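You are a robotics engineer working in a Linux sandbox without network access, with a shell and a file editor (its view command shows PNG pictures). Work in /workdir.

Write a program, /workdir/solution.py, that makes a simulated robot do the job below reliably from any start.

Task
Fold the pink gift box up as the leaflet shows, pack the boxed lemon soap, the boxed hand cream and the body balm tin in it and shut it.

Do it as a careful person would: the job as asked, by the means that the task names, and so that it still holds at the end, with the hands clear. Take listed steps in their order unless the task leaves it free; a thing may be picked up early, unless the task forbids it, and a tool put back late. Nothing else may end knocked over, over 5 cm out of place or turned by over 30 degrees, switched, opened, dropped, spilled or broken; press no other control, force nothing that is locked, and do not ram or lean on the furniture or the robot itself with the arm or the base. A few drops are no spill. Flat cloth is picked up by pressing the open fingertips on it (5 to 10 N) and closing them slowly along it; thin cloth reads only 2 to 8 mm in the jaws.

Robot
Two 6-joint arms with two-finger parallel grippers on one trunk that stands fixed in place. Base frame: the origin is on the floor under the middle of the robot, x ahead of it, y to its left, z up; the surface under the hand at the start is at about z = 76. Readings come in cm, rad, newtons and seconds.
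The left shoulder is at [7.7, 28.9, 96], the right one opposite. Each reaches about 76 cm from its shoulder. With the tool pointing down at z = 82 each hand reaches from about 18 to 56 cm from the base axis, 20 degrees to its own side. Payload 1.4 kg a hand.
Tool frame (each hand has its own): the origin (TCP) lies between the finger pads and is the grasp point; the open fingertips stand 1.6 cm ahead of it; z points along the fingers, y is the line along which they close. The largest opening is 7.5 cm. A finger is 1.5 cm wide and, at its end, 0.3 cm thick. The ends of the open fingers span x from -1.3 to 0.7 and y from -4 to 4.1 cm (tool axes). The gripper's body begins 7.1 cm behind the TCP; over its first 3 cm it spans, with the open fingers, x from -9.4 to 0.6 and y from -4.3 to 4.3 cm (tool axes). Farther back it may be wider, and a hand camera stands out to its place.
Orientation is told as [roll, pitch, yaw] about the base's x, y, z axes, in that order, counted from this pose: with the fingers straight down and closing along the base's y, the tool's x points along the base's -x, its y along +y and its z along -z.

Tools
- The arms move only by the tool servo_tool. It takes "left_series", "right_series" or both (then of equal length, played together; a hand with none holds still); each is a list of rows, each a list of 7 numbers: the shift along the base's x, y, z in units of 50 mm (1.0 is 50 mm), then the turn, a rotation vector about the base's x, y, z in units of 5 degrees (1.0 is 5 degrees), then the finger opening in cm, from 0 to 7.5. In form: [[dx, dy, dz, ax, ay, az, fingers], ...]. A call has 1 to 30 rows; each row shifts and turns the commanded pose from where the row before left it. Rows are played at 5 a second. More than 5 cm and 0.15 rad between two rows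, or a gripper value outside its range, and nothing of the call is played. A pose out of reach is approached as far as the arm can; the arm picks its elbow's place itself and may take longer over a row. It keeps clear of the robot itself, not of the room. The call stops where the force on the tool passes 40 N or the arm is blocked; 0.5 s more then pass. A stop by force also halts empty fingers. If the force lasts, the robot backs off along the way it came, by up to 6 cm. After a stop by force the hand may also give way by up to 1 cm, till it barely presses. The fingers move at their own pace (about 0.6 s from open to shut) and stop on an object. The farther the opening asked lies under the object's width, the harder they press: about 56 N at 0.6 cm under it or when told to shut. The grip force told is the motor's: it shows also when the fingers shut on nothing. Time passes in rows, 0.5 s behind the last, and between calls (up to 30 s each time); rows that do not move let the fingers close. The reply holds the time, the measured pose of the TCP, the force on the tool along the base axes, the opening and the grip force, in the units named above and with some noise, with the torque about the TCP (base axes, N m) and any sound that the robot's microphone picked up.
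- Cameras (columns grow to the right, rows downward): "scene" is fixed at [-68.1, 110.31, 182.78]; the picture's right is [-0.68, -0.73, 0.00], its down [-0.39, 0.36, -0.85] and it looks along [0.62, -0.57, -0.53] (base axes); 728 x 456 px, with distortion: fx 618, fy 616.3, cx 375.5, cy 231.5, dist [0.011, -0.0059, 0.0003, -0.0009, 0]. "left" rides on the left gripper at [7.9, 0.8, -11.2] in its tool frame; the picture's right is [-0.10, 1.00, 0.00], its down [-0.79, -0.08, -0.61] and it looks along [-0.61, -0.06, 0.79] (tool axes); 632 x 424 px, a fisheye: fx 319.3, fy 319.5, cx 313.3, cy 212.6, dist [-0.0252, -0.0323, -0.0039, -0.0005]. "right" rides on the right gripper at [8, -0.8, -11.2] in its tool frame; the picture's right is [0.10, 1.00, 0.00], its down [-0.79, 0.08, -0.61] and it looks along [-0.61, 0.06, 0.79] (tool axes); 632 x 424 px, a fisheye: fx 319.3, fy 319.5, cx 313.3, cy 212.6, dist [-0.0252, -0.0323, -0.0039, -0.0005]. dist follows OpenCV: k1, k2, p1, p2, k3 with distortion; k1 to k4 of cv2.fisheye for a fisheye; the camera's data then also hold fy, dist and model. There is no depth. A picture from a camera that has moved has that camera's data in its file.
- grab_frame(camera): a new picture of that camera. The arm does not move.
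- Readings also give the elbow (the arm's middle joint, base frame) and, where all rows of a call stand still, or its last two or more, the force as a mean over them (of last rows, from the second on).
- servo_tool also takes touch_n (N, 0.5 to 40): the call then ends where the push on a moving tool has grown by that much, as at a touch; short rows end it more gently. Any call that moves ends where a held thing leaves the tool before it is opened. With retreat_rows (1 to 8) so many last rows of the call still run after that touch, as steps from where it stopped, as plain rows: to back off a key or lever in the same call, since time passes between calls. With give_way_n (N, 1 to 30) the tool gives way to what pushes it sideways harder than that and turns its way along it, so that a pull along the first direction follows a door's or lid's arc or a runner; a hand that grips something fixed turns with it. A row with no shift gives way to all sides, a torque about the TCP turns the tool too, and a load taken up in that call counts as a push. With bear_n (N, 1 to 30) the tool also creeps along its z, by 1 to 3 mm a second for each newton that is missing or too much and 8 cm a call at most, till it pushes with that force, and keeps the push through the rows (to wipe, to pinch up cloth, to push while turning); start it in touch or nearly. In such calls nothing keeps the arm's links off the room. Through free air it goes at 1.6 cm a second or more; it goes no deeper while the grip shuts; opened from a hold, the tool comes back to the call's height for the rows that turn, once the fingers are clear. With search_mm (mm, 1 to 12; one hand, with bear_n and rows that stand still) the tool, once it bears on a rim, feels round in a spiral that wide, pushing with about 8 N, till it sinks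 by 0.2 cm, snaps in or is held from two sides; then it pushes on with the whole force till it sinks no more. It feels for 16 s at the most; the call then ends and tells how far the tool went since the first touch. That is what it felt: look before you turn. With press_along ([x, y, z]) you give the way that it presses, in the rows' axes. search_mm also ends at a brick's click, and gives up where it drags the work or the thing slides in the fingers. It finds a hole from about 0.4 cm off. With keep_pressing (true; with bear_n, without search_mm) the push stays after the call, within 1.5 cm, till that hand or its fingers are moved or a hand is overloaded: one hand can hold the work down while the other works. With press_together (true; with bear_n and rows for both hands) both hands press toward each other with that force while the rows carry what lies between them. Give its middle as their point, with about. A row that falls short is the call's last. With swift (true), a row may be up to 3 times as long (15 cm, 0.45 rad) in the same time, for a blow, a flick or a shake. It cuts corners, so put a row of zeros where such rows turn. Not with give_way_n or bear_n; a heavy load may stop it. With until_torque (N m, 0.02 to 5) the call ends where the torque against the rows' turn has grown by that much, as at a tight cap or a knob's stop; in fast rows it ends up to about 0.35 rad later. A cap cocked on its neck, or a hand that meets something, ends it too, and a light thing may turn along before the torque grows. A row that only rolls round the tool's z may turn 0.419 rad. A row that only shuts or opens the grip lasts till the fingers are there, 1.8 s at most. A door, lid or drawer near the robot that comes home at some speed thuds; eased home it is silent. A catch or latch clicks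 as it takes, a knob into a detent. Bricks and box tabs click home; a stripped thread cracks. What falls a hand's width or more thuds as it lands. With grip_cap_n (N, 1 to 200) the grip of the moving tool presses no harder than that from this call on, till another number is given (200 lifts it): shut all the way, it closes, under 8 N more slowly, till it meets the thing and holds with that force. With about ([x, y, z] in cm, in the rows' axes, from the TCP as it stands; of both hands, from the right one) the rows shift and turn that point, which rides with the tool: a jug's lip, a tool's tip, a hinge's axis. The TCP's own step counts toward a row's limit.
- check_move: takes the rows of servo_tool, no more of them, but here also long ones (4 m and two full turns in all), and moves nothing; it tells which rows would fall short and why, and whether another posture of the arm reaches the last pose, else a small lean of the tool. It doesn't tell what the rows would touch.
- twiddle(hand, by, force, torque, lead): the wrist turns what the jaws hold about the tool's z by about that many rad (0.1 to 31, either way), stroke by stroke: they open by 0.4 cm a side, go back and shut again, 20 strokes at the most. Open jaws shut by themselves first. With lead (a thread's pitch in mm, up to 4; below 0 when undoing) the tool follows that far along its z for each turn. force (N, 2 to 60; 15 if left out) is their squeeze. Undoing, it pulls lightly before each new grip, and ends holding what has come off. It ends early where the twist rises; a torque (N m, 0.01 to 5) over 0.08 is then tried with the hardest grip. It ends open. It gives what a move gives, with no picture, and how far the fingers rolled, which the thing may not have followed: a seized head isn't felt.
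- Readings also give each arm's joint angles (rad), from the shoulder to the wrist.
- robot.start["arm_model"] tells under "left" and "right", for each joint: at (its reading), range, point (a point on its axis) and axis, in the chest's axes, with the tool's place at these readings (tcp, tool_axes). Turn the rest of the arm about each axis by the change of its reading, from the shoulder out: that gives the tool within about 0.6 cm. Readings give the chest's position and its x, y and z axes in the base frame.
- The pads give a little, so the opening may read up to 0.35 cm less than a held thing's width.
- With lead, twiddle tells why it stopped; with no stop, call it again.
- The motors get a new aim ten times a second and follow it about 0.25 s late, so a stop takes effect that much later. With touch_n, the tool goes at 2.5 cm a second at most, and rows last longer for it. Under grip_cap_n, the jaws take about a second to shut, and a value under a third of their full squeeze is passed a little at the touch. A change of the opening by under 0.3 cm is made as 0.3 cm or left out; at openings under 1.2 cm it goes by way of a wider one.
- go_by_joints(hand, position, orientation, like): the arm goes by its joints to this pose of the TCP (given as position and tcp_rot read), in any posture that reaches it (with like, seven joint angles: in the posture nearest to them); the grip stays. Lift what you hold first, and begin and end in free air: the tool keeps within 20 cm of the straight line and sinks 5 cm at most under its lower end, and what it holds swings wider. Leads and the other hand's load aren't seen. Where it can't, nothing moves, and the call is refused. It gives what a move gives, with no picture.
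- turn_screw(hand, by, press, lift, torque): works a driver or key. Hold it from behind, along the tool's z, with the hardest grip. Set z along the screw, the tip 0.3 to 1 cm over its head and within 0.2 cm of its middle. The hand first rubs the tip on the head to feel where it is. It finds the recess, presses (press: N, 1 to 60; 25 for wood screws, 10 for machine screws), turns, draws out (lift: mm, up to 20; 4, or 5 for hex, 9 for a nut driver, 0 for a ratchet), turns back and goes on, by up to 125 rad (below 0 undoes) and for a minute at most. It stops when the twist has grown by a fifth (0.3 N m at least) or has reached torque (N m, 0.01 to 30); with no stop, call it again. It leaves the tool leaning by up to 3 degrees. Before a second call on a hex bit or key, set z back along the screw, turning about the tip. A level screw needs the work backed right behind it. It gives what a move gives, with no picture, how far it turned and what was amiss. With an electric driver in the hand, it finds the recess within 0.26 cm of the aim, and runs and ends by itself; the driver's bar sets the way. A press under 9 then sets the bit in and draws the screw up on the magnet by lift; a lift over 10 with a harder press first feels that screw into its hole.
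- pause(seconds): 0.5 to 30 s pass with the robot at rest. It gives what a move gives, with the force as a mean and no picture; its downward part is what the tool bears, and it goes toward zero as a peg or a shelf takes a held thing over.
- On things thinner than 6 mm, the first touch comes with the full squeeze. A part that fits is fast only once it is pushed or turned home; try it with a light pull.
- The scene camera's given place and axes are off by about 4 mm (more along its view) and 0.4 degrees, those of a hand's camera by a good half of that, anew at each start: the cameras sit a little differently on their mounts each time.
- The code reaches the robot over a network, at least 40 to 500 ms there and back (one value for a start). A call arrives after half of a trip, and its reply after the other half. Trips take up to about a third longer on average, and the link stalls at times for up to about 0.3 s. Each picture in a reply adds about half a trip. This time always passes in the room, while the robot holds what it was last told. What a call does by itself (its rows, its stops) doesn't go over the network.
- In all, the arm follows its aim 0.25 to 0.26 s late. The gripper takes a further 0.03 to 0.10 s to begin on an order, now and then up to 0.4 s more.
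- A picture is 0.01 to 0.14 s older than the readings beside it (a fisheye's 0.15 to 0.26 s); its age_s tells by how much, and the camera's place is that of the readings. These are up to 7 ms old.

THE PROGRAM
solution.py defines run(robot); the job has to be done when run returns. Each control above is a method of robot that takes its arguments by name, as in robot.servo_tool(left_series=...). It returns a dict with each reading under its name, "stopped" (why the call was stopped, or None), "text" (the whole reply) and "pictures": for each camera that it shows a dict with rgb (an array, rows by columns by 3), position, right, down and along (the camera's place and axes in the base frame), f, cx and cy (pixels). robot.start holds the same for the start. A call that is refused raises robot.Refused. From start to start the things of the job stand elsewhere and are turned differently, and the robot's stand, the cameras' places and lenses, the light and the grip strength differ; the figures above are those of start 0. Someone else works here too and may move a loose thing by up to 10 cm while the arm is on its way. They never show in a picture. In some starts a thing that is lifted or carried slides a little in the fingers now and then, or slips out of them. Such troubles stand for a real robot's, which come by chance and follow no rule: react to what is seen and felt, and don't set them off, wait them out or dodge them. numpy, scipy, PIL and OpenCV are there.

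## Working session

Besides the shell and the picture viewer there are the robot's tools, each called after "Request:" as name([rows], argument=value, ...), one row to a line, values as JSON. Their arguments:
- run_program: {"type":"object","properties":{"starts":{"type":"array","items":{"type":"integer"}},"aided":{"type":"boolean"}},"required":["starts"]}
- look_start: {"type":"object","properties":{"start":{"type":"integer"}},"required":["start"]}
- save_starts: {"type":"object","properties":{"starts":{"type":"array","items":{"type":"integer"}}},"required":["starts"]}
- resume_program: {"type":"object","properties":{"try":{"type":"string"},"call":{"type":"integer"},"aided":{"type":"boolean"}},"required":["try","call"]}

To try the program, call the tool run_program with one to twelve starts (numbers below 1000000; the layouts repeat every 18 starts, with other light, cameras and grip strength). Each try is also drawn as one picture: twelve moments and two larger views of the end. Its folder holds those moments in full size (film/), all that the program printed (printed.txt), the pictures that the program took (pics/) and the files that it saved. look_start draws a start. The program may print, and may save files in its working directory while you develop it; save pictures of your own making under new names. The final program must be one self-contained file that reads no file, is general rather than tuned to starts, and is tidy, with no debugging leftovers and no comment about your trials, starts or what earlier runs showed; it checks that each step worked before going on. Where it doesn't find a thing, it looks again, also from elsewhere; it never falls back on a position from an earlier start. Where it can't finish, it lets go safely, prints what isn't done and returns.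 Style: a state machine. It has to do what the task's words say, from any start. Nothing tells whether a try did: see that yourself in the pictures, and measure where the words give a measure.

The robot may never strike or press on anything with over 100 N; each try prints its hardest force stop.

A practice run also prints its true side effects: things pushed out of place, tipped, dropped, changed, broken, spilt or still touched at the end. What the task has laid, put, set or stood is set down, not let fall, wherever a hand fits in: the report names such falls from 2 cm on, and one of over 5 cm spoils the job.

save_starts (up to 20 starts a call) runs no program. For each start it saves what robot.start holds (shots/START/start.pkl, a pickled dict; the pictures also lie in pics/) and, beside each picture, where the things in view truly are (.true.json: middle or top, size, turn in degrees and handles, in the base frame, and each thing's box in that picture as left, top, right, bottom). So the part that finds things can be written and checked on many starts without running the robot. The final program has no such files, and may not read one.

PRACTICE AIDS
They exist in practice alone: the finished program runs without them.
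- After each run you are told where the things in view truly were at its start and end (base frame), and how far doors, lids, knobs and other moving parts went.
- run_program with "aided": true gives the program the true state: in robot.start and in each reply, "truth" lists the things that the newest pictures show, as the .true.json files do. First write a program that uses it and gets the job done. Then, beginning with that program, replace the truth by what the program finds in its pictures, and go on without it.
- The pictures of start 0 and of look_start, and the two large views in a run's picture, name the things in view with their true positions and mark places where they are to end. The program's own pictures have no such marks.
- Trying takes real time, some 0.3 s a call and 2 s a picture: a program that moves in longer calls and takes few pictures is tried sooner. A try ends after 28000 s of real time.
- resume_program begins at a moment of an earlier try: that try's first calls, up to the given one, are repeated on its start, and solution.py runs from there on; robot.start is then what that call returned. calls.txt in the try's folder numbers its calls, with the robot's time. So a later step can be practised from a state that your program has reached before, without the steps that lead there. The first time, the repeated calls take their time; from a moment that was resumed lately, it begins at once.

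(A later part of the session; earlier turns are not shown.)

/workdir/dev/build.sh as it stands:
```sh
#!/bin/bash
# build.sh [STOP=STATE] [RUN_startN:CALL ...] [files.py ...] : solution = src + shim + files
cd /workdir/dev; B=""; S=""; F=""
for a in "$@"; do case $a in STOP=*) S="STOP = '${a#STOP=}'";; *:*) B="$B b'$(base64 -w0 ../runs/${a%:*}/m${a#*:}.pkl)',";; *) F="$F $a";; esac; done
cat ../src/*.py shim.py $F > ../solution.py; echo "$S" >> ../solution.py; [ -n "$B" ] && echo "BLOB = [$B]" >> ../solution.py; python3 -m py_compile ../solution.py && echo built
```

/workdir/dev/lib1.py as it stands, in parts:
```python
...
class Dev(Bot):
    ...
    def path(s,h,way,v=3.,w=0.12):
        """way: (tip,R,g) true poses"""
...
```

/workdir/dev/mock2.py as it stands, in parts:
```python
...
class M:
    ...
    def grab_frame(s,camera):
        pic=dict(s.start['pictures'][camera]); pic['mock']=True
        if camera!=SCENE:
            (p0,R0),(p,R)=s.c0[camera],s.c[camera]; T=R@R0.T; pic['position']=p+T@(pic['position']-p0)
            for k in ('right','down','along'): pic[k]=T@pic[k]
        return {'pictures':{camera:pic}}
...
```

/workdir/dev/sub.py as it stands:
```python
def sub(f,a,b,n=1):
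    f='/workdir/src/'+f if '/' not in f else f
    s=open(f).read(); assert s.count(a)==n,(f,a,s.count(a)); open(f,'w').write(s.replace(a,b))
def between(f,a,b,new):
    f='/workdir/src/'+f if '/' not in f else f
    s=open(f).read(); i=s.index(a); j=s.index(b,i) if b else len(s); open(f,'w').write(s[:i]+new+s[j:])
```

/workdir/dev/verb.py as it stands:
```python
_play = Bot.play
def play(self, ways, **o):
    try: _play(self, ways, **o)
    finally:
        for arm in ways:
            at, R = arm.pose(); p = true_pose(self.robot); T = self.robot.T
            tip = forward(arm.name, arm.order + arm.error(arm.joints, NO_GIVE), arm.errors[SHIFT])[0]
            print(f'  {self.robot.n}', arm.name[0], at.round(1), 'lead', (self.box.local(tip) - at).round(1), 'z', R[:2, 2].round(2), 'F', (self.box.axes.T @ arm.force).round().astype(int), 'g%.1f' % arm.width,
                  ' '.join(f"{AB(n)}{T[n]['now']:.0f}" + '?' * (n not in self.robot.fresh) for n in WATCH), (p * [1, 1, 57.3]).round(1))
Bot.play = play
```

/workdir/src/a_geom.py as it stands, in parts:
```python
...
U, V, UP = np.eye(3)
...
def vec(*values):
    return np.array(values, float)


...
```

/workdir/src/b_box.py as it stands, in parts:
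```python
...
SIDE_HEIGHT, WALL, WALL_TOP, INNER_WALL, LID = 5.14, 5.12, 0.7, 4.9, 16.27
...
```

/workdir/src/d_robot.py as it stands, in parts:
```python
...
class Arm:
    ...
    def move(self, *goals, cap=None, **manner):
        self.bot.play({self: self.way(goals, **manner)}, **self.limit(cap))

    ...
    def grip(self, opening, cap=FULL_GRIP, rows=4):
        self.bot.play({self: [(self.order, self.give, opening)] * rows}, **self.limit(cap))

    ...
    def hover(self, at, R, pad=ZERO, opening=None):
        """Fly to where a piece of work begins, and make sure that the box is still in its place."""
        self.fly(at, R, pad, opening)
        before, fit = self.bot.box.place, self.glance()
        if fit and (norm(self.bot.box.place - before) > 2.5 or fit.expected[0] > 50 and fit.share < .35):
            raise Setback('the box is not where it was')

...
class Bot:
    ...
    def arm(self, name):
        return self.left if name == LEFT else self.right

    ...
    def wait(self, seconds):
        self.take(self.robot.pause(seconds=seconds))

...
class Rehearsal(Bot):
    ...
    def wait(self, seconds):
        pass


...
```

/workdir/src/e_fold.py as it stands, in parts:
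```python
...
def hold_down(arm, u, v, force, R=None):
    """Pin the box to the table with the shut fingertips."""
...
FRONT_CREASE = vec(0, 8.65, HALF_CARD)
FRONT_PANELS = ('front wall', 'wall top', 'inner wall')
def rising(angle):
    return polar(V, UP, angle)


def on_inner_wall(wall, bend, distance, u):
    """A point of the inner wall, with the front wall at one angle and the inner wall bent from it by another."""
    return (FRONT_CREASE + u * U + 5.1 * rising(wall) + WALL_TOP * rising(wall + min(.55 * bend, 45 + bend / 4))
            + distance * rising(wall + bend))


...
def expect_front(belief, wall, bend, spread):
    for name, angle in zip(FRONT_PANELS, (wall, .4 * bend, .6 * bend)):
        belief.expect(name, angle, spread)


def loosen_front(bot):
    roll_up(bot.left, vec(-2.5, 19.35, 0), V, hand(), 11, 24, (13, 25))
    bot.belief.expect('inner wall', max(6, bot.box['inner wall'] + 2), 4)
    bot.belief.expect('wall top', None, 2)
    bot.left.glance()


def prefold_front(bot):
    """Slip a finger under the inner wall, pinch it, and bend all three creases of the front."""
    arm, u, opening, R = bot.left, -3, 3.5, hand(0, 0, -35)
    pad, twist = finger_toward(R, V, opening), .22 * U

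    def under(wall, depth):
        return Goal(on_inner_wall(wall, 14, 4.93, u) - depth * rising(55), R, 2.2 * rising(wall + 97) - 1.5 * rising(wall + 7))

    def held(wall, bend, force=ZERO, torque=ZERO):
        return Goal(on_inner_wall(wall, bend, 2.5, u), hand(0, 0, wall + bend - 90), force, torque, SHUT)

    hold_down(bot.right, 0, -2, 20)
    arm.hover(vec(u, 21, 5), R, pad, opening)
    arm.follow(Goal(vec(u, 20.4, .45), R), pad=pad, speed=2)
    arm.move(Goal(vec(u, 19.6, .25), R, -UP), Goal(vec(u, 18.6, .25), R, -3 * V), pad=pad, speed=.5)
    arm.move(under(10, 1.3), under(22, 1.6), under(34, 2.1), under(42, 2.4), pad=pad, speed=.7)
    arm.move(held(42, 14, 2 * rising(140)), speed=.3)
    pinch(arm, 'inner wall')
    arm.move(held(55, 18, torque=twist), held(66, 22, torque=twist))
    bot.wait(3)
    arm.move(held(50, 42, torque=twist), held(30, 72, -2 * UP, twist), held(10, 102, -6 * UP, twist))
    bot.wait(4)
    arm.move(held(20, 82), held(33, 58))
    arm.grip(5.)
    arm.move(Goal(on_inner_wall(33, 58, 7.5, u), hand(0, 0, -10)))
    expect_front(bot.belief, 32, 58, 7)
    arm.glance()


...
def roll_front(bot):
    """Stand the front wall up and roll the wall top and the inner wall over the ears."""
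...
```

```bash
cd /workdir; sed -n 298,400p src/d_robot.py; sed -n 1,100p src/h_job.py
```

```text
        R = axes @ arm.seat[1].T
        q = inverse(camera, position - R @ arm.seat[0], R)[0]
        arm.fade(q)
        view = View(camera, picture, self.gains[camera], hiding, functools.partial(arm.camera_at, q, arm.order - q))
        view.place(self.belief.state)
        view.blank_out(*arm.frame(q + arm.error(q, arm.order - q))[:2], arm.width)
        return view

    def look(self, view, *guesses):
        """Update the belief from a view, trying it also with each guess at crease angles."""
        priors = [copy.deepcopy(self.belief) for _ in range(1 + len(guesses))]
        for prior, guess in zip(priors[1:], guesses):
            for name, angle in guess.items():
                prior.expect(name, angle, 8)
        fit = max((Fit(view, prior) for prior in priors), key=lambda f: f.score)
        if fit.share < .75:
            view.place(self.belief.state)
            pose = self.seek([view], self.belief.state[POSE], (12, 12, rad(24)))
            for prior in priors:
                prior.reset(POSE, pose, (2, 2, .1))
            moved = max((Fit(view, prior) for prior in priors), key=lambda f: f.score)
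            fit = moved if moved.score > fit.score + 25 else fit
        if fit.sound:
            self.belief = fit.belief
        view.place(self.belief.state)
        return fit

    def can(self, routine, pose, slack):
        """Whether the arms would have room for a routine with the box at some pose."""
        try:
            routine(Rehearsal(self, pose, slack))
        except Setback:
            return False
        return True

    def seek(self, views, around, spans):
        points = self.box.local(self.box.surface())
        return search(views, points, np.ones(len(points)), around, spans)[0]


class StandIn(Arm):
    """An arm in a rehearsal: it goes straight from goal to goal."""

    def __init__(self, bot, arm):
        self.__dict__.update(arm.__dict__, bot=bot, least_margin=.06 + .06 * bot.slack, hold=None)

    def way(self, goals, pad=ZERO, opening=None, **_):
        return super().way(goals, pad, speed=99, spin=9, opening=opening)

    def follow(self, *goals, pad=ZERO, **_):
        self.move(*goals, pad=pad)

    def fly_to(self, links, opening=None, floor=0.):
        self.bot.play({self: [(self.order_for(links, NO_GIVE), NO_GIVE, self.opening if opening is None else opening)]})

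    def rise(self, height, opening=None):
        self.hold = None

    def glance(self, *guesses):
        return None

    def park(self):
        pass


class Rehearsal(Bot):
    """Goes through moves in thought, with the box at some pose, and raises Setback where room is short."""

    def __init__(self, bot, pose, slack):
        self.belief, self.slack, self.heard = copy.deepcopy(bot.belief), slack, ''
        self.belief.state[POSE] = pose
        self.left, self.right = self.arms = [StandIn(self, arm) for arm in bot.arms]
        self.things, self.fixed, self.caution = bot.things, bot.fixtures(), bot.caution

    def play(self, ways, **options):
        for arm, way in ways.items():
            for arm.order, arm.give, arm.opening in way:
                arm.joints, arm.width = arm.order - arm.give, max(arm.opening, .2)
                if (joint_margin(arm.order) < arm.least_margin - .04 or arm.plate_gap() < self.slack + self.caution
                        or arm.gap(arm.links(), arm.opening, self.fixed) < self.slack):
                    raise Setback(f'the {arm.name} arm has no room')

    def wait(self, seconds):
        pass


def tool_step(h, a, b):
    """The shift of the tool centre point and the turn of the hand between two postures."""
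    (tip_a, R_a, *_), (tip_b, R_b, *_) = forward(h, a), forward(h, b)
    return tip_b - tip_a - (R_b - R_a) @ TIP, rotvec(R_b @ R_a.T)


def servo_rows(h, rows):
    """What servo_tool takes to lead a hand on from the first of these rows of (order, give, opening)."""
    steps = [(*tool_step(h, a[0], b[0]), b[2]) for a, b in zip(rows, rows[1:])]
    return [np.r_[shift / 5, deg(swing) / 5, opening].tolist() for shift, swing, opening in steps]


# ---------------------------------------------------------------- the job

class State(enum.Enum):
    SURVEY = 'the box and the things around it are found'
    SIDES = 'the sides are up'
    EARS = 'the ears are turned in'
    FRONT_WALL = 'the front wall is rolled over the ears and locked'
    BACK_WALL = 'the back wall is up'
    WINGS = 'the wings of the lid are turned in'
    FLAP = 'the flap of the lid is turned in'
    PACK = 'the goods are packed'
    LID = 'the lid is shut'
    RECOVER = 'the hands have let go'
    DONE = 'the hands are clear'


class GiveUp(Exception):
    """A step has been tried too often."""


SIDE_STATIONS = {FAR: (32.5, -7, 0), NEAR: (38.5, -8, 0)}
EAR_STATION, FRONT_STATION, LID_STATION = (33.5, -10.4, 0), (32, -15, 0), (33, -7, 0)
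WING_STATION, WING_TILT, FLAP_STATION, SHUT_STATION = (33, -1, -28), 12, (33, -2, -3), (33, -8, 0)
SURVEY_POSES = ((35, 6, 93, 0, 25, 0), (33, 6, 87, -80, 0, -10), (31, 4, 84, 20, -5, -25))
LEAFLET_POSES = (((27, 24, 98), 35, 15), ((24, 16, 100), 45, 30), ((24, 30, 100), 15, 30))
GOODS_POSES = ((40, 8, 92, 30), (42, 22, 92, 25), (34, 14, 100, 20), (28, 8, 95, 0))
# How the creases may stand when a step has been broken off.
HALF_DONE = {
    State.SIDES: [{side_name(su): a} for su in (FAR, NEAR) for a in (5, 25, 50, 85)],
    State.EARS: [{ear_name(su, sv): a} for su in (FAR, NEAR) for sv in (FRONT, BACK) for a in (0, 45, 88)],
    State.FRONT_WALL: [dict(zip(FRONT_PANELS, a)) for a in ((0, 3, 6), (18, 5, 15), (28, 12, 45), (50, 12, 72), (60, 40, 70), (90, 78, 102))],
    State.BACK_WALL: [{'back wall': a, 'lid': 0} for a in (2, 20, 40)],
    State.WINGS: [{wing_name(su): a} for su in (FAR, NEAR) for a in (0, 45, 90)],
    State.FLAP: [{'flap': a} for a in (0, 30, 55)],
    State.LID: [{'back wall': a, 'lid': b, 'flap': c} for a, b, c in ((40, 0, 55), (55, 15, 60), (65, 40, 60), (85, 70, 70), (90, 90, 90))]}


def pose_distance(a, b):
    return norm((a - b) * (1, 1, 25))


class Job:
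    """The state machine. Each state does one piece of work, looks at the result and names the next state."""

    def __init__(self, robot):
        self.bot, self.tries, self.goods = Bot(robot), collections.Counter(), {}
        self.state, self.interrupted, self.side_order, self.packed = State.SURVEY, None, (FAR, NEAR), set()

    def run(self):
        work = {State.SURVEY: self.survey, State.SIDES: self.raise_sides, State.EARS: self.turn_ears,
                State.FRONT_WALL: self.fold_front, State.BACK_WALL: self.raise_back, State.WINGS: self.turn_wings,
                State.FLAP: self.turn_flap, State.PACK: self.pack, State.LID: self.shut, State.RECOVER: self.recover}
        try:
            while self.state is not State.DONE:
                try:
                    self.state = work[self.state]()
                except (Setback, self.bot.robot.Refused) as trouble:
                    print(f'Setback: {trouble}.')
                    self.count('recovering', most=25)
                    self.interrupted = self.interrupted if self.state is State.RECOVER else self.state
                    self.state = State.RECOVER
        except GiveUp as reason:
            steps = list(State)[:-2]
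            first = steps.index(self.interrupted if self.state is State.RECOVER else self.state)
            print(f'Stopped: {reason}. Not done: ' + '; '.join(step.value for step in steps[first:]) + '.')
        self.let_go()

    @property
    def box(self):
        return self.bot.box

    def count(self, *what, most):
        self.tries[what] += 1
        if self.tries[what] > most:
            raise GiveUp(' '.join(map(str, what)) + f' was tried {most} times')

    # ------------------------------------------------------------ looking around

    def look_from(self, arm, tip, R, opening, guesses=()):
        """A view from a pose in the base frame, or None if the arm has no room there."""
        links, margin = arm.reach(vec(*tip), R)
        if margin < .08 or arm.room(links, opening, self.bot.obstacles(arm)) < 1.5:
            return None
        arm.fly_to(links, opening)
        view = self.bot.view(arm.name)
        view.fit = self.bot.look(view, *guesses)
        return view

    def survey(self):
        bot = self.bot
        self.count('finding the box', most=3)
        pictures = bot.robot.start['pictures'] if self.tries['finding the box',] == 1 else {}
        views = [bot.view(camera, pictures.get(camera)) for camera in (SCENE, *HANDS)]
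        bot.belief.reset(POSE, bot.seek(views, vec(35, 0, 0), (16, 24, rad(48))), (3, 3, .1))
        for view in views[1:]:
            bot.look(view)
        self.find_leaflet(views)
        for arm in bot.arms:
```

```bash
cd /workdir; grep -v "look@" runs/060_start5/log.txt | cut -c1-130 | sed -n '/FRONT_WALL/,$p' | head -70; cat runs/063_start5/log.txt | cut -c1-150 | head -60
```

```text
## FRONT_WALL @337 t753 wt2 Fs89 Ffe86 Fbe87 Ns87 Nfe88 Nbe87 [ 33.4 -10.    0. ]
> loosen_front @337 t753
  = wt5 iw-2 Fs89 Ffe86 Fbe87? Ns87 Nfe87 Nbe87? [32.6 -9.9  2. ]
> loosen_front @350 t789
  = wt6 iw-1 Fs89 Ffe86 Fbe87? Ns87 Nfe87 Nbe87? [32.5 -9.5  2. ]
> carry_box -1 [ 33. -11.   0.] @362 t821
  = wt6 iw-1 Fs89 Ffe86 Fbe86 Ns87 Nfe87 Nbe87 [ 32.9 -10.5  -1. ]
> loosen_front @375 t843
  = wt6 iw-2 Fs89 Ffe86 Fbe86? Ns87 Nfe87 Nbe87? [ 32.7 -10.5   0. ]
> loosen_front @387 t876
  = wt8 iw-1 Fs89 Ffe86 Fbe86? Ns87 Nfe87 Nbe87? [ 32.7 -10.2   0. ]
> loosen_front @400 t908
  = wt9 iw-1 Fs89 Ffe86 Fbe86? Ns87 Nfe87 Nbe87? [32.6 -9.9  0. ]
> prefold_front @414 t941
  = fw14 wt54 iw4 Fs89 Ffe86 Fbe86 Ns87 Nfe87 Nbe87 [32.7 -9.9  0. ]
> roll_front @436 t993
> click_front @459 t1028
  = fw52 wt57 iw35 Fs91 Ffe88 Fbe86 Ns87 Nfe88 Nbe87 [32.7 -9.9  0. ]
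  = fw52 wt57 iw35 Fs91 Ffe88 Fbe86 Ns87 Nfe88 Nbe87 [32.7 -9.9  0. ]
> roll_front @469 t1044
  TEXT 489 stopped in row 2 (left hand): the held thing left the tool; the commanded pose is now the measured one
  TEXT 491 stopped in row 2 (left hand): the held thing left the tool; the commanded pose is now the measured one
> click_front @494 t1081
  = fw52 wt57 iw41 Fs91 Ffe88 Fbe86 Ns87 Nfe88 Nbe87 [32.1 -9.   0. ]
  = fw52 wt57 iw41 Fs91 Ffe88 Fbe86 Ns87 Nfe88 Nbe87 [32.1 -9.   0. ]
> roll_front @504 t1098
  TEXT 524 stopped in row 2 (left hand): the held thing left the tool; the commanded pose is now the measured one
  TEXT 526 stopped in row 2 (left hand): the held thing left the tool; the commanded pose is now the measured one
> click_front @529 t1137
  = fw52 wt57 iw45 Fs89 Ffe87 Fbe86 Ns87 Nfe88 Nbe87 [31.6 -8.1  1. ]
  = fw52 wt57 iw45 Fs89 Ffe87 Fbe86 Ns87 Nfe88 Nbe87 [31.6 -8.1  1. ]
> roll_front @539 t1153
  TEXT 559 stopped in row 2 (left hand): the held thing left the tool; the commanded pose is now the measured one
  TEXT 561 stopped in row 2 (left hand): the held thing left the tool; the commanded pose is now the measured one
> click_front @564 t1192
  = fw52 wt57 iw45 Fs89 Ffe87 Fbe86 Ns87 Nfe88 Nbe86 [31.1 -7.4  1. ]
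  = fw52 wt57 iw45 Fs89 Ffe87 Fbe86 Ns87 Nfe88 Nbe86 [31.1 -7.4  1. ]
> roll_front @574 t1209
  TEXT 594 stopped in row 2 (left hand): the held thing left the tool; the commanded pose is now the measured one
> click_front @598 t1246
  = fw52 wt57 iw45 Fs89 Ffe87 Fbe86 Ns87 Nfe88 Nbe86 [30.9 -7.3  2. ]
  = fw52 wt57 iw45 Fs89 Ffe87 Fbe86 Ns87 Nfe88 Nbe86 [30.9 -7.3  2. ]
Stopped: roll_front was tried 5 times. Not done: the front wall is rolled over the ears and locked; the back wall is up; the wings
END FRONT_WALL calls 613 sim 1278 real 826 fw52 wt57 iw45 Fs89? Ffe87 Fbe86? Ns87? Nfe88 Nbe86
> roll_front @436 t993
  437 l [-3.3 14.2 10. ] lead [ 0.8 -0.6  0.6] z [-0.   -0.38] F [ 1 -1 -2] g7.5 fw14 wt54 iw4 Nfe87 Ffe86 Ns87 Fs89 [32.7 -9.9  0. ]
  look@438 l 193/263 s6 e[-0.1 -0.2  0.2] fw22/14 wt19/54 iw30/4
  439 l [-3.1 14.1  6.4] lead [ 0.6 -0.4  0.1] z [ 0.02 -0.65] F [ 0 -1  0] g7.5 fw14 wt54 iw4 Nfe87 Ffe86 Ns87 Fs89 [32.7 -9.9  0. ]
  440 l [-2.5 12.5  3.4] lead [ 0.6 -0.4  0. ] z [-0.   -0.74] F [0 0 1] g7.5 fw14 wt54 iw4 Nfe87 Ffe86 Ns87 Fs89 [32.7 -9.9  0. ]
  441 l [-3.3 11.1  3. ] lead [ 0.9 -0.6  0.5] z [ 0.01 -0.72] F [ 1 -1 -1] g7.5 fw14 wt54 iw4 Nfe87 Ffe86 Ns87 Fs89 [32.7 -9.9  0. ]
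  442 l [-3.4  8.4  6.3] lead [ 1.4 -2.3  2.8] z [ 0.  -0.8] F [ 0  4 -1] g7.5 fw58 wt54 iw4 Nfe87 Ffe87 Ns87 Fs88 [32.7 -9.9  0. ]
  443 l [-3.1  7.2  7.1] lead [ 1.9 -2.1  2.4] z [-0.02 -0.81] F [-2  4 -1] g7.5 fw80 wt54 iw4 Nfe88 Ffe89 Ns87 Fs88 [32.7 -9.9  0. ]
  444 l [-2.1  6.5  7.6] lead [ 1.5 -1.8  1.6] z [ 0.01 -0.83] F [-1  4  1] g7.5 fw90 wt54 iw4 Nfe92 Ffe90 Ns87 Fs88 [32.7 -9.9  0. ]
  445 l [-2.1  6.5  7.2] lead [ 1.2 -1.5  1.1] z [ 0.   -0.82] F [-1  4  0] g7.5 fw90 wt54 iw4 Nfe92 Ffe90 Ns87 Fs88 [32.7 -9.9  0. ]
  446 l [-2.8  7.3  6.6] lead [ 0.6 -0.9  0.8] z [ 0.02 -0.84] F [1 2 0] g4.9 fw89 wt54 iw4 Nfe90 Ffe90 Ns87 Fs88 [32.7 -9.9  0. ]
  447 l [-3.3  7.7  4.9] lead [ 0.9 -0.4  0.1] z [ 0.   -0.73] F [0 1 0] g4.6 fw78 wt76 iw7 Nfe88 Ffe89 Ns87 Fs88 [32.7 -9.9  0. ]
  448 l [-3.3  7.8  4.5] lead [ 0.6  0.2 -0.5] z [ 0.   -0.63] F [ 2 -1  1] g4.6 fw78 wt85 iw9 Nfe89 Ffe89 Ns87 Fs88 [32.7 -9.9  0. ]
  449 l [-3.3  7.9  4.4] lead [ 0.2  0.7 -1.2] z [ 0.01 -0.52] F [-1  1  3] g4.3 fw77 wt91 iw10 Nfe89 Ffe89 Ns89 Fs89 [32.7 -9.9  0. ]
  450 l [-3.3  7.9  4.5] lead [-0.   1.1 -1.8] z [ 0.01 -0.4 ] F [0 2 6] g4.0 fw77 wt94 iw11 Nfe89 Ffe89 Ns90 Fs90 [32.7 -9.9  0. ]
  451 l [-3.3  7.8  4.8] lead [ 0.3  0.1 -1.8] z [ 0.01 -0.28] F [0 4 7] g3.7 fw77 wt93 iw13 Nfe89 Ffe89 Ns90 Fs90 [32.7 -9.9  0. ]
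  452 l [-3.4  7.9  5. ] lead [ 0.7 -1.  -2.2] z [-0.   -0.14] F [-1  5 10] g3.7 fw78 wt92 iw15 Nfe90 Ffe90 Ns90 Fs90 [32.7 -9.9  0. ]
  453 l [-3.4  7.   3.9] lead [ 1.  -1.4 -1.6] z [-0.    0.01] F [-2  4  6] g3.3 fw90 wt98 iw24 Nfe93 Ffe90 Ns91 Fs91 [32.7 -9.9  0. ]
  454 l [-3.4  7.2  3.9] lead [ 1.4 -2.5 -1.6] z [0.   0.02] F [ 0  4 10] g2.7 fw90 wt98 iw31 Nfe92 Ffe90 Ns91 Fs91 [32.7 -9.9  0. ]
  TEXT 455 stopped in row 2 (left hand): the held thing left the tool; the commanded pose is now the measured one
  456 l [-3.6  8.   3.8] lead [ 2.  -4.6 -1.5] z [-0.03  0.02] F [-5 10 10] g2.1 fw90 wt98 iw44 Nfe91 Ffe90 Ns91 Fs91 [32.4 -9.5  0. ]
  456 r [-0.3 -3.   0.2] lead [-5.  -3.6 -3.6] z [0.01 0.53] F [-1 -2 29] g0.0 fw90 wt98 iw44 Nfe91 Ffe90 Ns91 Fs91 [32.4 -9.5  0. ]
  456 l [-3.6  8.   3.8] lead [ 2.  -4.6 -1.5] z [-0.03  0.02] F [-5 10 10] g2.1 fw90 wt98 iw44 Nfe91 Ffe90 Ns91 Fs91 [32.4 -9.5  0. ]
  TEXT 457 stopped in row 2 (left hand): the held thing left the tool; the commanded pose is now the measured one
  458 l [-4.1  9.1  3.9] lead [ 2.9 -7.1 -1.3] z [-0.06  0.05] F [-4 13 15] g1.6 fw90 wt98 iw59 Nfe91 Ffe91 Ns91 Fs91 [31.9 -8.9  0. ]
  458 r [-0.3 -2.8  0.2] lead [-5.  -3.8 -3.6] z [0.01 0.54] F [-2 -2 29] g0.0 fw90 wt98 iw59 Nfe91 Ffe91 Ns91 Fs91 [31.9 -8.9  0. ]
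  458 l [-4.1  9.1  3.9] lead [ 2.9 -7.1 -1.3] z [-0.06  0.05] F [-4 13 15] g1.6 fw90 wt98 iw59 Nfe91 Ffe91 Ns91 Fs91 [31.9 -8.9  0. ]
  459 l [-4.1  9.   3.9] lead [ 2.1 -2.5 -2.1] z [-0.06  0.02] F [-4  7 13] g1.4 fw91 wt97 iw60 Nfe92 Ffe92 Ns91 Fs91 [31.9 -8.9  0. ]
  460 l [-4.1  9.   3.9] lead [ 2.1 -2.5 -2.1] z [-0.06  0.02] F [-3  7 14] g1.4 fw91 wt97 iw61 Nfe92 Ffe92 Ns91 Fs91 [31.9 -8.9  0. ]
> click_front @460 t1031
  461 l [-4.1  9.   3.9] lead [ 2.1 -2.5 -2.1] z [-0.06  0.02] F [-1  5 13] g1.5 fw90 wt96 iw61 Nfe92 Ffe92 Ns91 Fs91 [31.9 -8.9  0. ]
  462 l [-4.4  8.7  4. ] lead [-2.8 -0.1 -0.3] z [-0.4   0.01] F [2 5 3] g1.5 fw90 wt97 iw61 Nfe92 Ffe92 Ns91 Fs91 [31.9 -8.9  0. ]
  463 l [-4.3  8.7  4. ] lead [-1.4 -0.1 -2.7] z [-0.41  0.  ] F [ 4  4 10] g1.5 fw90 wt97 iw60 Nfe92 Ffe92 Ns91 Fs91 [31.9 -8.9  0. ]
  464 l [-4.4  8.6  4.1] lead [-1.6  0.5 -4.6] z [-0.43 -0.02] F [ 4  4 15] g1.5 fw90 wt97 iw60 Nfe92 Ffe92 Ns91 Fs91 [31.9 -8.9  0. ]
  465 l [-4.6  8.6  3.8] lead [-1.8  1.2 -6.3] z [-0.46 -0.04] F [ 7  4 21] g1.6 fw90 wt97 iw60 Nfe91 Ffe91 Ns91 Fs91 [31.9 -8.9  0. ]
  466 l [-5.1  8.4  3.1] lead [-2.   2.2 -7.7] z [-0.49 -0.05] F [ 8  4 24] g2.0 fw90 wt97 iw60 Nfe90 Ffe90 Ns91 Fs91 [31.9 -8.9  0. ]
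  467 l [-5.   8.6  2.6] lead [-2.1  1.9 -7.3] z [-0.46 -0.01] F [ 1  4 27] g3.0 fw90 wt97 iw60 Nfe90 Ffe90 Ns91 Fs91 [31.9 -8.9  0. ]
  468 l [-4.6  7.7  7. ] lead [-0.9  0.6  1. ] z [-0.14 -0.02] F [ 0  0 -1] g2.9 fw67 wt62 iw35 Nfe88 Ffe89 Ns87 Fs91 [31.9 -8.9  0. ]
  469 l [0.6 7.7 9.1] lead [-0.6  1.3  0.9] z [ 0.03 -0.21] F [ 1 -2 -2] g2.9 fw52 wt57 iw34 Nfe88 Ffe88 Ns87 Fs91 [31.9 -8.9  0. ]
  look@470 l 117/128 s6 e[ 0.2 -0.6  0.1] wt35/57 iw63/34
  = fw52 wt57 iw34 Fs91 Ffe88 Fbe86 Ns87 Nfe88 Nbe87 [31.9 -8.9  0. ]
  = fw52 wt57 iw34 Fs91 Ffe88 Fbe86 Ns87 Nfe88 Nbe87 [31.9 -8.9  0. ]
END FRONT_WALL calls 470 sim 1047 real 53 fw52 wt57 iw34 Fs91 Ffe88 Fbe86 Ns87 Nfe88 Nbe87
```

```bash
cd /workdir; ls runs/063_start5 runs/063_start5/film; cat runs/063_start5/calls.txt | sed -n '445,470p' | cut -c1-200; cat dev/off.py dev/why.py
```

```text
runs/063_start5:
calls.txt
end.pkl
film
film.png
log.txt
looks.pkl
pics
printed.txt
solution.py

runs/063_start5/film:
00_0s.png
01_44s.png
02_83s.png
03_131s.png
04_191s.png
05_271s.png
06_338s.png
07_467s.png
08_648s.png
09_799s.png
10_935s.png
11_1048s.png
445 1007.2 s servo_tool
446 1008.6 s servo_tool
447 1010.9 s servo_tool
448 1012.5 s servo_tool
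449 1014.0 s servo_tool
450 1015.4 s servo_tool
451 1017.3 s servo_tool
452 1019.0 s servo_tool
453 1020.6 s servo_tool
454 1021.8 s servo_tool
455 1023.5 s servo_tool
456 1024.7 s servo_tool
457 1026.4 s servo_tool
458 1027.9 s servo_tool
459 1029.5 s servo_tool
460 1030.7 s servo_tool
461 1032.0 s servo_tool
462 1035.2 s servo_tool
463 1036.6 s servo_tool
464 1037.8 s servo_tool
465 1039.6 s servo_tool
466 1041.3 s servo_tool
467 1043.1 s servo_tool
468 1045.3 s servo_tool
469 1047.0 s servo_tool
470 1047.3 s grab_frame
"""offline replay of logged looks"""
import glob,os,json
exec(''.join(open(f).read() for f in sorted(glob.glob('/workdir/src/*.py'))+['/workdir/dev/shim.py']))
Bot.look,Bot.view=_look,_view
Job.note_good=_note; find_leaflet=_leaf
def tile(ims,cols,path='/tmp/a.png',scale=1):
    ims=[cv2.resize(i,None,fx=scale,fy=scale,interpolation=cv2.INTER_AREA if scale<1 else cv2.INTER_CUBIC) for i in ims]
    h=max(i.shape[0] for i in ims); w=max(i.shape[1] for i in ims); rows=-(-len(ims)//cols); o=np.zeros((rows*h,cols*w,3),np.uint8)
    for k,i in enumerate(ims): o[k//cols*h:k//cols*h+i.shape[0],k%cols*w:k%cols*w+i.shape[1]]=i
    cv2.imwrite(path,o[...,::-1])
def folder(n,s=None): return sorted(glob.glob(f'/workdir/runs/{n:03d}_start{"*" if s is None else s}'))[0]
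def looks(n,s=None):
    d=folder(n,s); L=pickle.load(open(d+'/looks.pkl','rb')); files=sorted(glob.glob(d+'/pics/*.png'),key=lambda f:int(os.path.basename(f).split('_')[0])); J={}
    for f in files:
        j=json.load(open(f[:-4]+'.json')); J[f]=j
    for e in L:
        c=[f for f in files if f.endswith(e['camera']+'.png') and np.allclose(J[f]['position'],e['pic']['position'],atol=.011) and abs(J[f].get('age_s',0)-e['pic'].get('age_s',0))<1e-3]
        e['file']=c[0] if c else None
    return [e for e in L if e['file']]
def revive(e):
    job=undump(e['state'],None); pic=dict(e['pic'],rgb=cv2.imread(e['file'])[...,::-1].copy()); b=copy.deepcopy(job.bot.belief)
    v=job.bot.view(e['camera'],pic); job.bot.belief=b; v.place(b.state); e['T']=loads(e['state'])['T']; return job,v
def truth_box(T,default=None,fresh=None):
    st=np.zeros(BOX_SIZE) if default is None else default.state.copy()
    for n,t in T.items():
        if 'now' in t and n in BLANK.names: st[crease_index(n)]=rad(t['now'])
    st[:3]=*T['']['centre'][:2],wrap(rad(T['']['yaw']-180)); x0=st[:3].copy()
    P=[(BLANK.names.index(n or 'base'),t['centre']) for n,t in T.items() if n in ('','front wall','wall top','back wall','lid','near side','far side') and (fresh is None or n in fresh or n=='')]
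    def f(x):
        st[:3]=x; st[3]=rad(T['']['tilt']); R,t=Box(st).frames()
        return np.concatenate([(R[i]@np.r_[(lambda o:(o.min(0)+o.max(0))/2)(BLANK.panels[BLANK.names[i]][3]),0]+t[i]-c)[:2] for i,c in P]+[[(x[2]-x0[2])*3]])
    f(least_squares(f,x0).x); return Box(st)
def draw(v,belief,text=''):
    v.place(belief.state); im=v.picture['rgb'].copy(); im[v.clear==0]//=2; E=Edges(v,belief.box)
    if len(E.point):
        sh,f=find_edges(v,E.pixel,E.normal,np.full(len(E.point),3.),E.strip,E.lined)
        for p,f,g,l in zip(E.pixel,f,f&(abs(sh)<1.5),E.lined): cv2.circle(im,(int(p[0]*8),int(p[1]*8)),12,(0,255,255*int(l)) if g else (255,255,0) if f else (255,0,0),-1,cv2.LINE_AA,3)
    cv2.putText(im,text,(5,20),0,.6,(255,255,0),2); return im
"""why.py PKL routine-expr : map where a routine fails"""
exec(open('/workdir/dev/off.py').read())
import traceback,sys
def why(bot,routine,pose,slack=.4):
    try: routine(Rehearsal(bot,pose,slack))
    except Setback as e:
        tb=[t for t in traceback.extract_tb(e.__traceback__) if t.name not in ('g','why','<lambda>','<listcomp>','move','way','play','fly','hover','follow','fly_to','order_for')]
        return str(e).replace("a place is out of the ","").replace("the ","").replace(" arm","").replace(" has no","").replace(" is at end of a","")[:11]+':'+tb[-1].name[:6]+str(tb[-1].lineno)
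    return 'ok'
def load(p): return undump(open(p,'rb').read(),None)
```

```bash
cd /workdir; cat > solution.py <<'E'
def run(robot):
    for c in ('scene','right','left'): robot.grab_frame(camera=c)
    r=robot.start
    for k in r:
        if k.startswith(('left','right')): print(k,r[k])
E
```

```text
(no output)
```

Request:
resume_program(try="063_start5", call=460, aided=true)

```text
start 5: the program ran to its end; ended at 1032 s after 3 calls; force stops 0; side effects: gb box is still touched; gb box front is still touched; gb box inner is still touched; picture: runs/064_start5/film.png
truly, at the start (base frame, cm): pink gift box middle [35.7, -5.3, 76.1], turned -178.0 degrees; boxed lemon soap middle [58.9, 0.0, 78.3], turned -98.0 degrees; pink gift box inside top [35.7, -5.4, 76.3], turned -178.0 degrees; boxed hand cream middle [56.5, -13.8, 78.3], turned -98.0 degrees; body balm tin middle [54.4, -26.2, 78.2], turned -100.0 degrees; pink gift box right front ear middle [23.5, 5.5, 76.1], turned to -0.0 degrees (shut 90.0, open 0.0); pink gift box back wall middle [36.2, -16.5, 76.1], turned to -0.0 degrees (shut 90.0, open 0.0); pink gift box lid middle [36.6, -27.2, 76.1], turned to 0.0 degrees (shut 90.0, open 0.0); pink gift box front wall middle [35.2, 6.0, 76.1], turned to -0.0 degrees (shut 90.0, open 0.0); pink gift box wall top middle [35.1, 8.8, 76.1], turned to -0.0 degrees (shut 90.0, open 0.0); pink gift box right side middle [24.0, -5.8, 76.1], turned to 0.0 degrees (shut 90.0, open 0.0); pink gift box right lid wing middle [26.0, -28.0, 76.1], turned to 0.0 degrees (shut 90.0, open 0.0); pink gift box right back ear middle [24.5, -16.9, 76.1], turned to 0.0 degrees (shut 90.0, open 0.0); pink gift box inner wall middle [35.0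, 11.7, 76.1], turned to -0.0 degrees (shut 90.0, open 0.0); pink gift box left lid wing middle [47.3, -27.0, 76.1], turned to 0.0 degrees (shut 90.0, open 0.0); pink gift box left back ear middle [47.9, -15.9, 76.1], turned to 0.0 degrees (shut 90.0, open 0.0)
truly, at the end (base frame, cm): pink gift box middle [31.9, -8.9, 76.1], turned 180.0 degrees; boxed lemon soap middle [58.9, 0.0, 78.3], turned -98.0 degrees; pink gift box inside top [31.9, -9.0, 76.3], turned 180.0 degrees; boxed hand cream middle [56.5, -13.8, 78.3], turned -98.0 degrees; body balm tin middle [54.4, -26.2, 78.2], turned -100.0 degrees; pink gift box wall top middle [32.0, -0.6, 81.2], turned to 96.4 degrees (shut 90.0, open 0.0); pink gift box inner wall middle [32.0, -1.9, 78.8], turned to 61.0 degrees (shut 90.0, open 0.0); pink gift box front wall middle [32.0, -0.2, 78.7], turned to 90.5 degrees (shut 90.0, open 0.0); pink gift box left back ear middle [38.2, -17.4, 78.7], turned to 86.1 degrees (shut 90.0, open 0.0); pink gift box back wall middle [31.9, -20.1, 76.1], turned to 0.2 degrees (shut 90.0, open 0.0); pink gift box right back ear middle [25.7, -17.3, 78.7], turned to 86.7 degrees (shut 90.0, open 0.0); pink gift box left side middle [41.1, -8.9, 78.7], turned to 90.7 degrees (shut 90.0, open 0.0); pink gift box right side middle [22.8, -8.8, 78.7], turned to 90.7 degrees (shut 90.0, open 0.0); pink gift box lid middle [31.9, -30.8, 76.2], turned to -0.1 degrees (shut 90.0, open 0.0); pink gift box left lid wing middle [42.6, -31.1, 76.2], turned to 0.2 degrees (shut 90.0, open 0.0); pink gift box right lid wing middle [21.2, -31.1, 76.2], turned to 0.2 degrees (shut 90.0, open 0.0)
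truly, parts that move: pink gift box right front ear turns from 90 (shut) to 0 (open) degrees: -0 at the start, -0 to 92.6 on the way, 91.9 at the end; pink gift box back wall turns from 90 (shut) to 0 (open) degrees: -0 at the start, -0 to 0.9 on the way, 0.2 at the end; pink gift box lid turns from 90 (shut) to 0 (open) degrees: 0 at the start, -0.2 to 0 on the way, -0.1 at the end; pink gift box front wall turns from 90 (shut) to 0 (open) degrees: -0 at the start, -0 to 90.6 on the way, 90.5 at the end; pink gift box wall top turns from 90 (shut) to 0 (open) degrees: -0 at the start, -0 to 98.5 on the way, 96.4 at the end; pink gift box right side turns from 90 (shut) to 0 (open) degrees: 0 at the start, 0 to 90.8 on the way, 90.7 at the end; pink gift box right lid wing turns from 90 (shut) to 0 (open) degrees: 0 at the start, 0 to 0.2 on the way, 0.2 at the end; pink gift box right back ear turns from 90 (shut) to 0 (open) degrees: 0 at the start, 0 to 86.8 on the way, 86.7 at the end
left_position [28.62, -2.22, 81.62]
left_tcp_rot [-0.014, 0.019, 0.012]
left_contact_force [-2.8, 6.9, 12.2]
left_mean force [-2.86, 6.95, 12.83]
left_moment [-0.48, -0.23, 0.04]
left_grip_width 1.45
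left_gripper_force 57.4
left_joint angles [0.862, 0.705, 0.0, 1.536, 0.902, 1.548, 0.874]
left_elbow [18.39, 15.5, 116.09]
right_position [31.79, -13.77, 77.24]
right_tcp_rot [0.068, -0.574, 1.459]
right_contact_force [-2.5, -3.1, 29.6]
right_mean force [-2.17, -2.62, 29.73]
right_moment [0.09, -0.07, 0.06]
right_grip_width 0.0
right_gripper_force 43.2
right_joint angles [0.389, 0.36, 0.0, 2.363, 0.185, 1.038, -1.026]
right_elbow [16.39, -25.69, 120.71]
left joints allow a turn about the tool's z of [1.222, -1.047]
```

```bash
cd /workdir; ls runs/064_start5/pics; python3 -c "
import cv2,glob
f=sorted(glob.glob('runs/064_start5/pics/*.png'));print(f)
import numpy as np
s=cv2.imread([x for x in f if 'scene' in x][-1]); r=cv2.imread([x for x in f if 'right' in x][-1]); l=cv2.imread([x for x in f if 'left' in x][-1])
s=cv2.resize(s[130:300,290:480],None,fx=4,fy=4,interpolation=cv2.INTER_CUBIC)
o=np.zeros((848,632+760,3),np.uint8); o[:680,:760]=s; o[:424,760:]=r; o[424:,760:]=l
cv2.imwrite('/tmp/a.png',o)"
```

```text
518_scene.json
518_scene.png
519_right.json
519_right.png
520_left.json
520_left.png
['runs/064_start5/pics/518_scene.png', 'runs/064_start5/pics/519_right.png', 'runs/064_start5/pics/520_left.png']
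```

View /tmp/a.png

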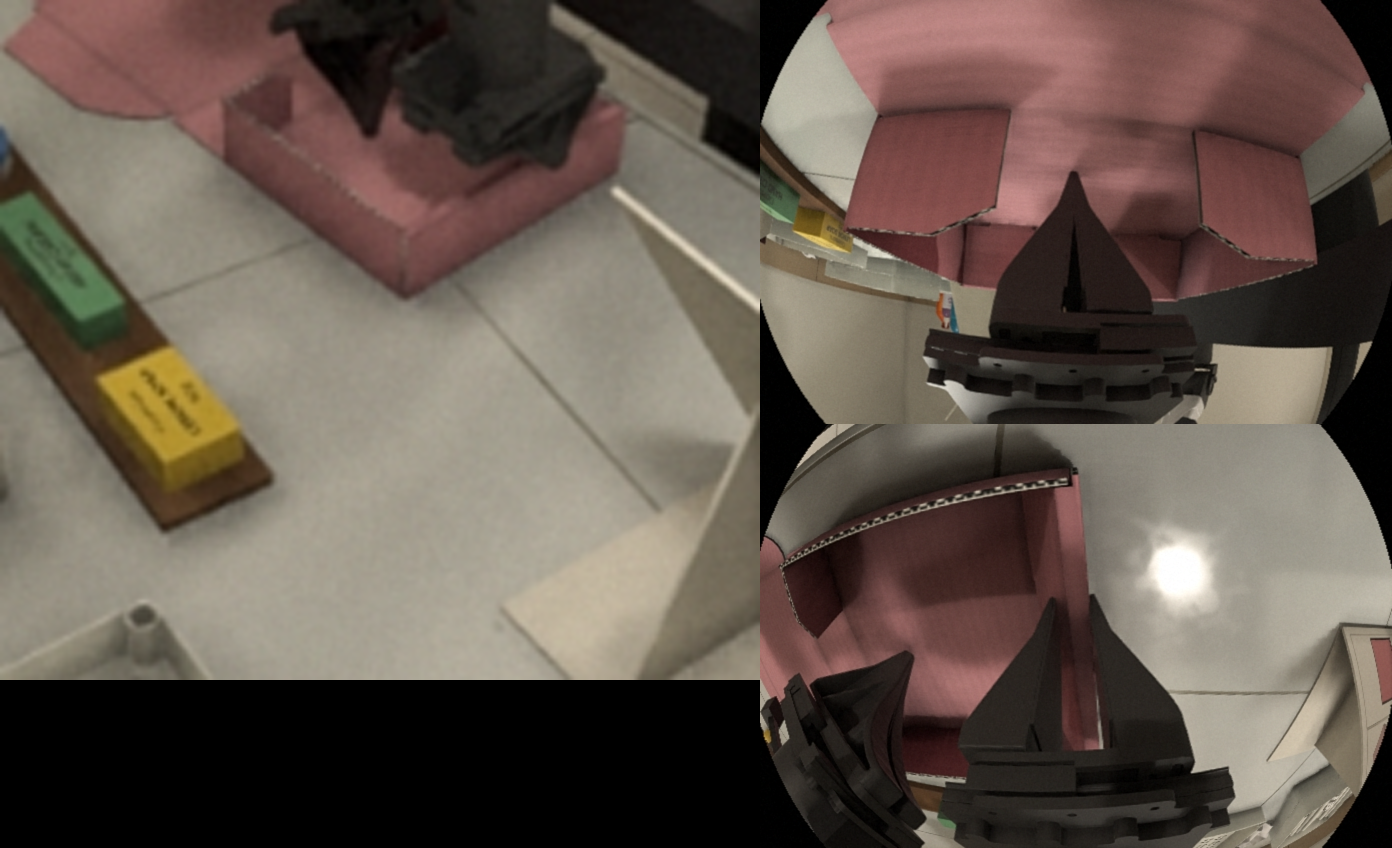

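```bash
cd /workdir/dev; cat sub.py; cat > /tmp/p.py <<'E'
import sys; sys.path.insert(0,'/workdir/dev')
from sub import *
f='/workdir/src/e_fold.py'
between(f,"    arm.move(held(55, 18, torque=twist)","    arm.grip(5.)","""    arm.move(held(22, 32, -2 * UP, twist / 2), held(3, 52, -10 * UP, twist), held(2, 80, -13 * UP, twist), held(2, 112, -13 * UP, twist))
    bot.wait(4)
    arm.move(held(22, 88), held(48, 62, 2 * rising(138)), held(62, 50, 4 * rising(152)))
    bot.wait(3)
    arm.move(held(33, 60))
""")
sub(f,"""    hold_down(bot.right, 0, -2, 20)
    arm.hover(vec(u, 17, 9)""","""    hold_down(bot.right, 0, -3.5, 18)
    arm.hover(vec(u, 17, 9)""")
sub(f,"""    hold_down(bot.right, 0, -2, 20)
    arm.hover(vec(u, 21, 5)""","""    hold_down(bot.right, 0, -3.5, 18)
    arm.hover(vec(u, 21, 5)""")
E
python3 /tmp/p.py; sed -n '/^def prefold_front/,/^def fork/p' ../src/e_fold.py; grep -n "FRONT_WALL @" ../runs/060_start{0,16,5}/log.txt; grep -A12 "FRONT_WALL @" ../runs/060_start{0,16}/log.txt | grep -v look@ | cut -c1-140
```

```text
def sub(f,a,b,n=1):
    f='/workdir/src/'+f if '/' not in f else f
    s=open(f).read(); assert s.count(a)==n,(f,a,s.count(a)); open(f,'w').write(s.replace(a,b))
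def between(f,a,b,new):
    f='/workdir/src/'+f if '/' not in f else f
    s=open(f).read(); i=s.index(a); j=s.index(b,i) if b else len(s); open(f,'w').write(s[:i]+new+s[j:])
def prefold_front(bot):
    """Slip a finger under the inner wall, pinch it, and bend all three creases of the front."""
    arm, u, opening, R = bot.left, -3, 3.5, hand(0, 0, -35)
    pad, twist = finger_toward(R, V, opening), .22 * U

    def under(wall, depth):
        return Goal(on_inner_wall(wall, 14, 4.93, u) - depth * rising(55), R, 2.2 * rising(wall + 97) - 1.5 * rising(wall + 7))

    def held(wall, bend, force=ZERO, torque=ZERO):
        return Goal(on_inner_wall(wall, bend, 2.5, u), hand(0, 0, wall + bend - 90), force, torque, SHUT)

    hold_down(bot.right, 0, -3.5, 18)
    arm.hover(vec(u, 21, 5), R, pad, opening)
    arm.follow(Goal(vec(u, 20.4, .45), R), pad=pad, speed=2)
    arm.move(Goal(vec(u, 19.6, .25), R, -UP), Goal(vec(u, 18.6, .25), R, -3 * V), pad=pad, speed=.5)
    arm.move(under(10, 1.3), under(22, 1.6), under(34, 2.1), under(42, 2.4), pad=pad, speed=.7)
    arm.move(held(42, 14, 2 * rising(140)), speed=.3)
    pinch(arm, 'inner wall')
    arm.move(held(22, 32, -2 * UP, twist / 2), held(3, 52, -10 * UP, twist), held(2, 80, -13 * UP, twist), held(2, 112, -13 * UP, twist))
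    bot.wait(4)
    arm.move(held(22, 88), held(48, 62, 2 * rising(138)), held(62, 50, 4 * rising(152)))
    bot.wait(3)
    arm.move(held(33, 60))
    arm.grip(5.)
    arm.move(Goal(on_inner_wall(33, 58, 7.5, u), hand(0, 0, -10)))
    expect_front(bot.belief, 32, 58, 7)
    arm.glance()


def fork(wall, bend, u, moment):
../runs/060_start0/log.txt:85:## FRONT_WALL @235 t528 Fs85 Ffe85 Fbe87 Ns87 Nfe88 Nbe87 [ 33.3 -10.5   2. ]
../runs/060_start16/log.txt:111:## FRONT_WALL @332 t711 Fs85 Ffe83 Fbe87 Ns82 Nfe87 Nbe87 [ 34.6 -11.    1. ]
../runs/060_start5/log.txt:119:## FRONT_WALL @337 t753 wt2 Fs89 Ffe86 Fbe87 Ns87 Nfe88 Nbe87 [ 33.4 -10.    0. ]
../runs/060_start0/log.txt:## FRONT_WALL @235 t528 Fs85 Ffe85 Fbe87 Ns87 Nfe88 Nbe87 [ 33.3 -10.5   2. ]
../runs/060_start0/log.txt-> loosen_front @235 t528
../runs/060_start0/log.txt-  = wt5 Fs85 Ffe80 Fbe87? Ns87 Nfe88 Nbe87 [ 34.3 -10.8   1. ]
../runs/060_start0/log.txt-> carry_box -1 [ 32. -11.   0.] @248 t566
../runs/060_start0/log.txt-  = wt5 Fs85 Ffe80 Fbe87 Ns87 Nfe88 Nbe87 [ 31.7 -11.4   0. ]
../runs/060_start0/log.txt-> loosen_front @261 t588
../runs/060_start0/log.txt-  = wt8 iw4 Fs85 Ffe80 Fbe87? Ns87 Nfe88 Nbe87 [ 31.7 -11.4   0. ]
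--
../runs/060_start16/log.txt:## FRONT_WALL @332 t711 Fs85 Ffe83 Fbe87 Ns82 Nfe87 Nbe87 [ 34.6 -11.    1. ]
../runs/060_start16/log.txt-> carry_box 1 [ 31. -13.  -5.] @332 t711
../runs/060_start16/log.txt-  = Fs85 Ffe83 Fbe87 Ns82 Nfe87 Nbe87 [ 30.9 -12.8  -5. ]
../runs/060_start16/log.txt-> loosen_front @347 t739
../runs/060_start16/log.txt-  = wt1 Fs85 Ffe83 Fbe87? Ns82 Nfe87 Nbe86 [ 31.1 -12.4  -5. ]
../runs/060_start16/log.txt-> loosen_front @360 t775
../runs/060_start16/log.txt-  = wt2 iw5 Fs85 Ffe83 Fbe87? Ns82 Nfe87 Nbe86 [ 31.3 -12.9  -4. ]
```

```bash
cd /workdir/dev; cat > /tmp/p.py <<'E'
import sys; sys.path.insert(0,'/workdir/dev')
from sub import *
f='/workdir/src/e_fold.py'
sub(f,"""    return (FRONT_CREASE + u * U + 5.1 * rising(wall) + WALL_TOP * rising(wall + min(.55 * bend, 45 + bend / 4))
            + distance * rising(wall + bend))""","""    return FRONT_CREASE + u * U + 5.1 * rising(wall) + WALL_TOP * rising(wall + .3 * bend) + distance * rising(wall + bend)""")
sub(f,"(wall, .4 * bend, .6 * bend)","(wall, .2 * bend, .8 * bend)")
E
python3 /tmp/p.py; cat > e37.py <<'E'
def main(job):
    global WATCH
    WATCH = [*FRONT_PANELS, 'near front ear', 'far front ear']
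    bot = job.bot
    if bot.robot.n < 340 and bot.robot.n > 300: loosen_front(bot); loosen_front(bot)
    prefold_front(bot); roll_front(bot)
E
ls ../runs/060_start0/m2*.pkl ../runs/060_start16/m3*.pkl | tr '\n' ' '; ./build.sh 060_start5:337 060_start0:275 060_start16:373 verb.py e37.py
```

```text
../runs/060_start0/m207.pkl ../runs/060_start0/m223.pkl ../runs/060_start0/m235.pkl ../runs/060_start0/m24.pkl ../runs/060_start0/m248.pkl ../runs/060_start0/m261.pkl ../runs/060_start0/m275.pkl ../runs/060_start0/m295.pkl ../runs/060_start16/m302.pkl ../runs/060_start16/m319.pkl ../runs/060_start16/m332.pkl ../runs/060_start16/m347.pkl ../runs/060_start16/m360.pkl ../runs/060_start16/m373.pkl ../runs/060_start16/m39.pkl ../runs/060_start16/m393.pkl built
```

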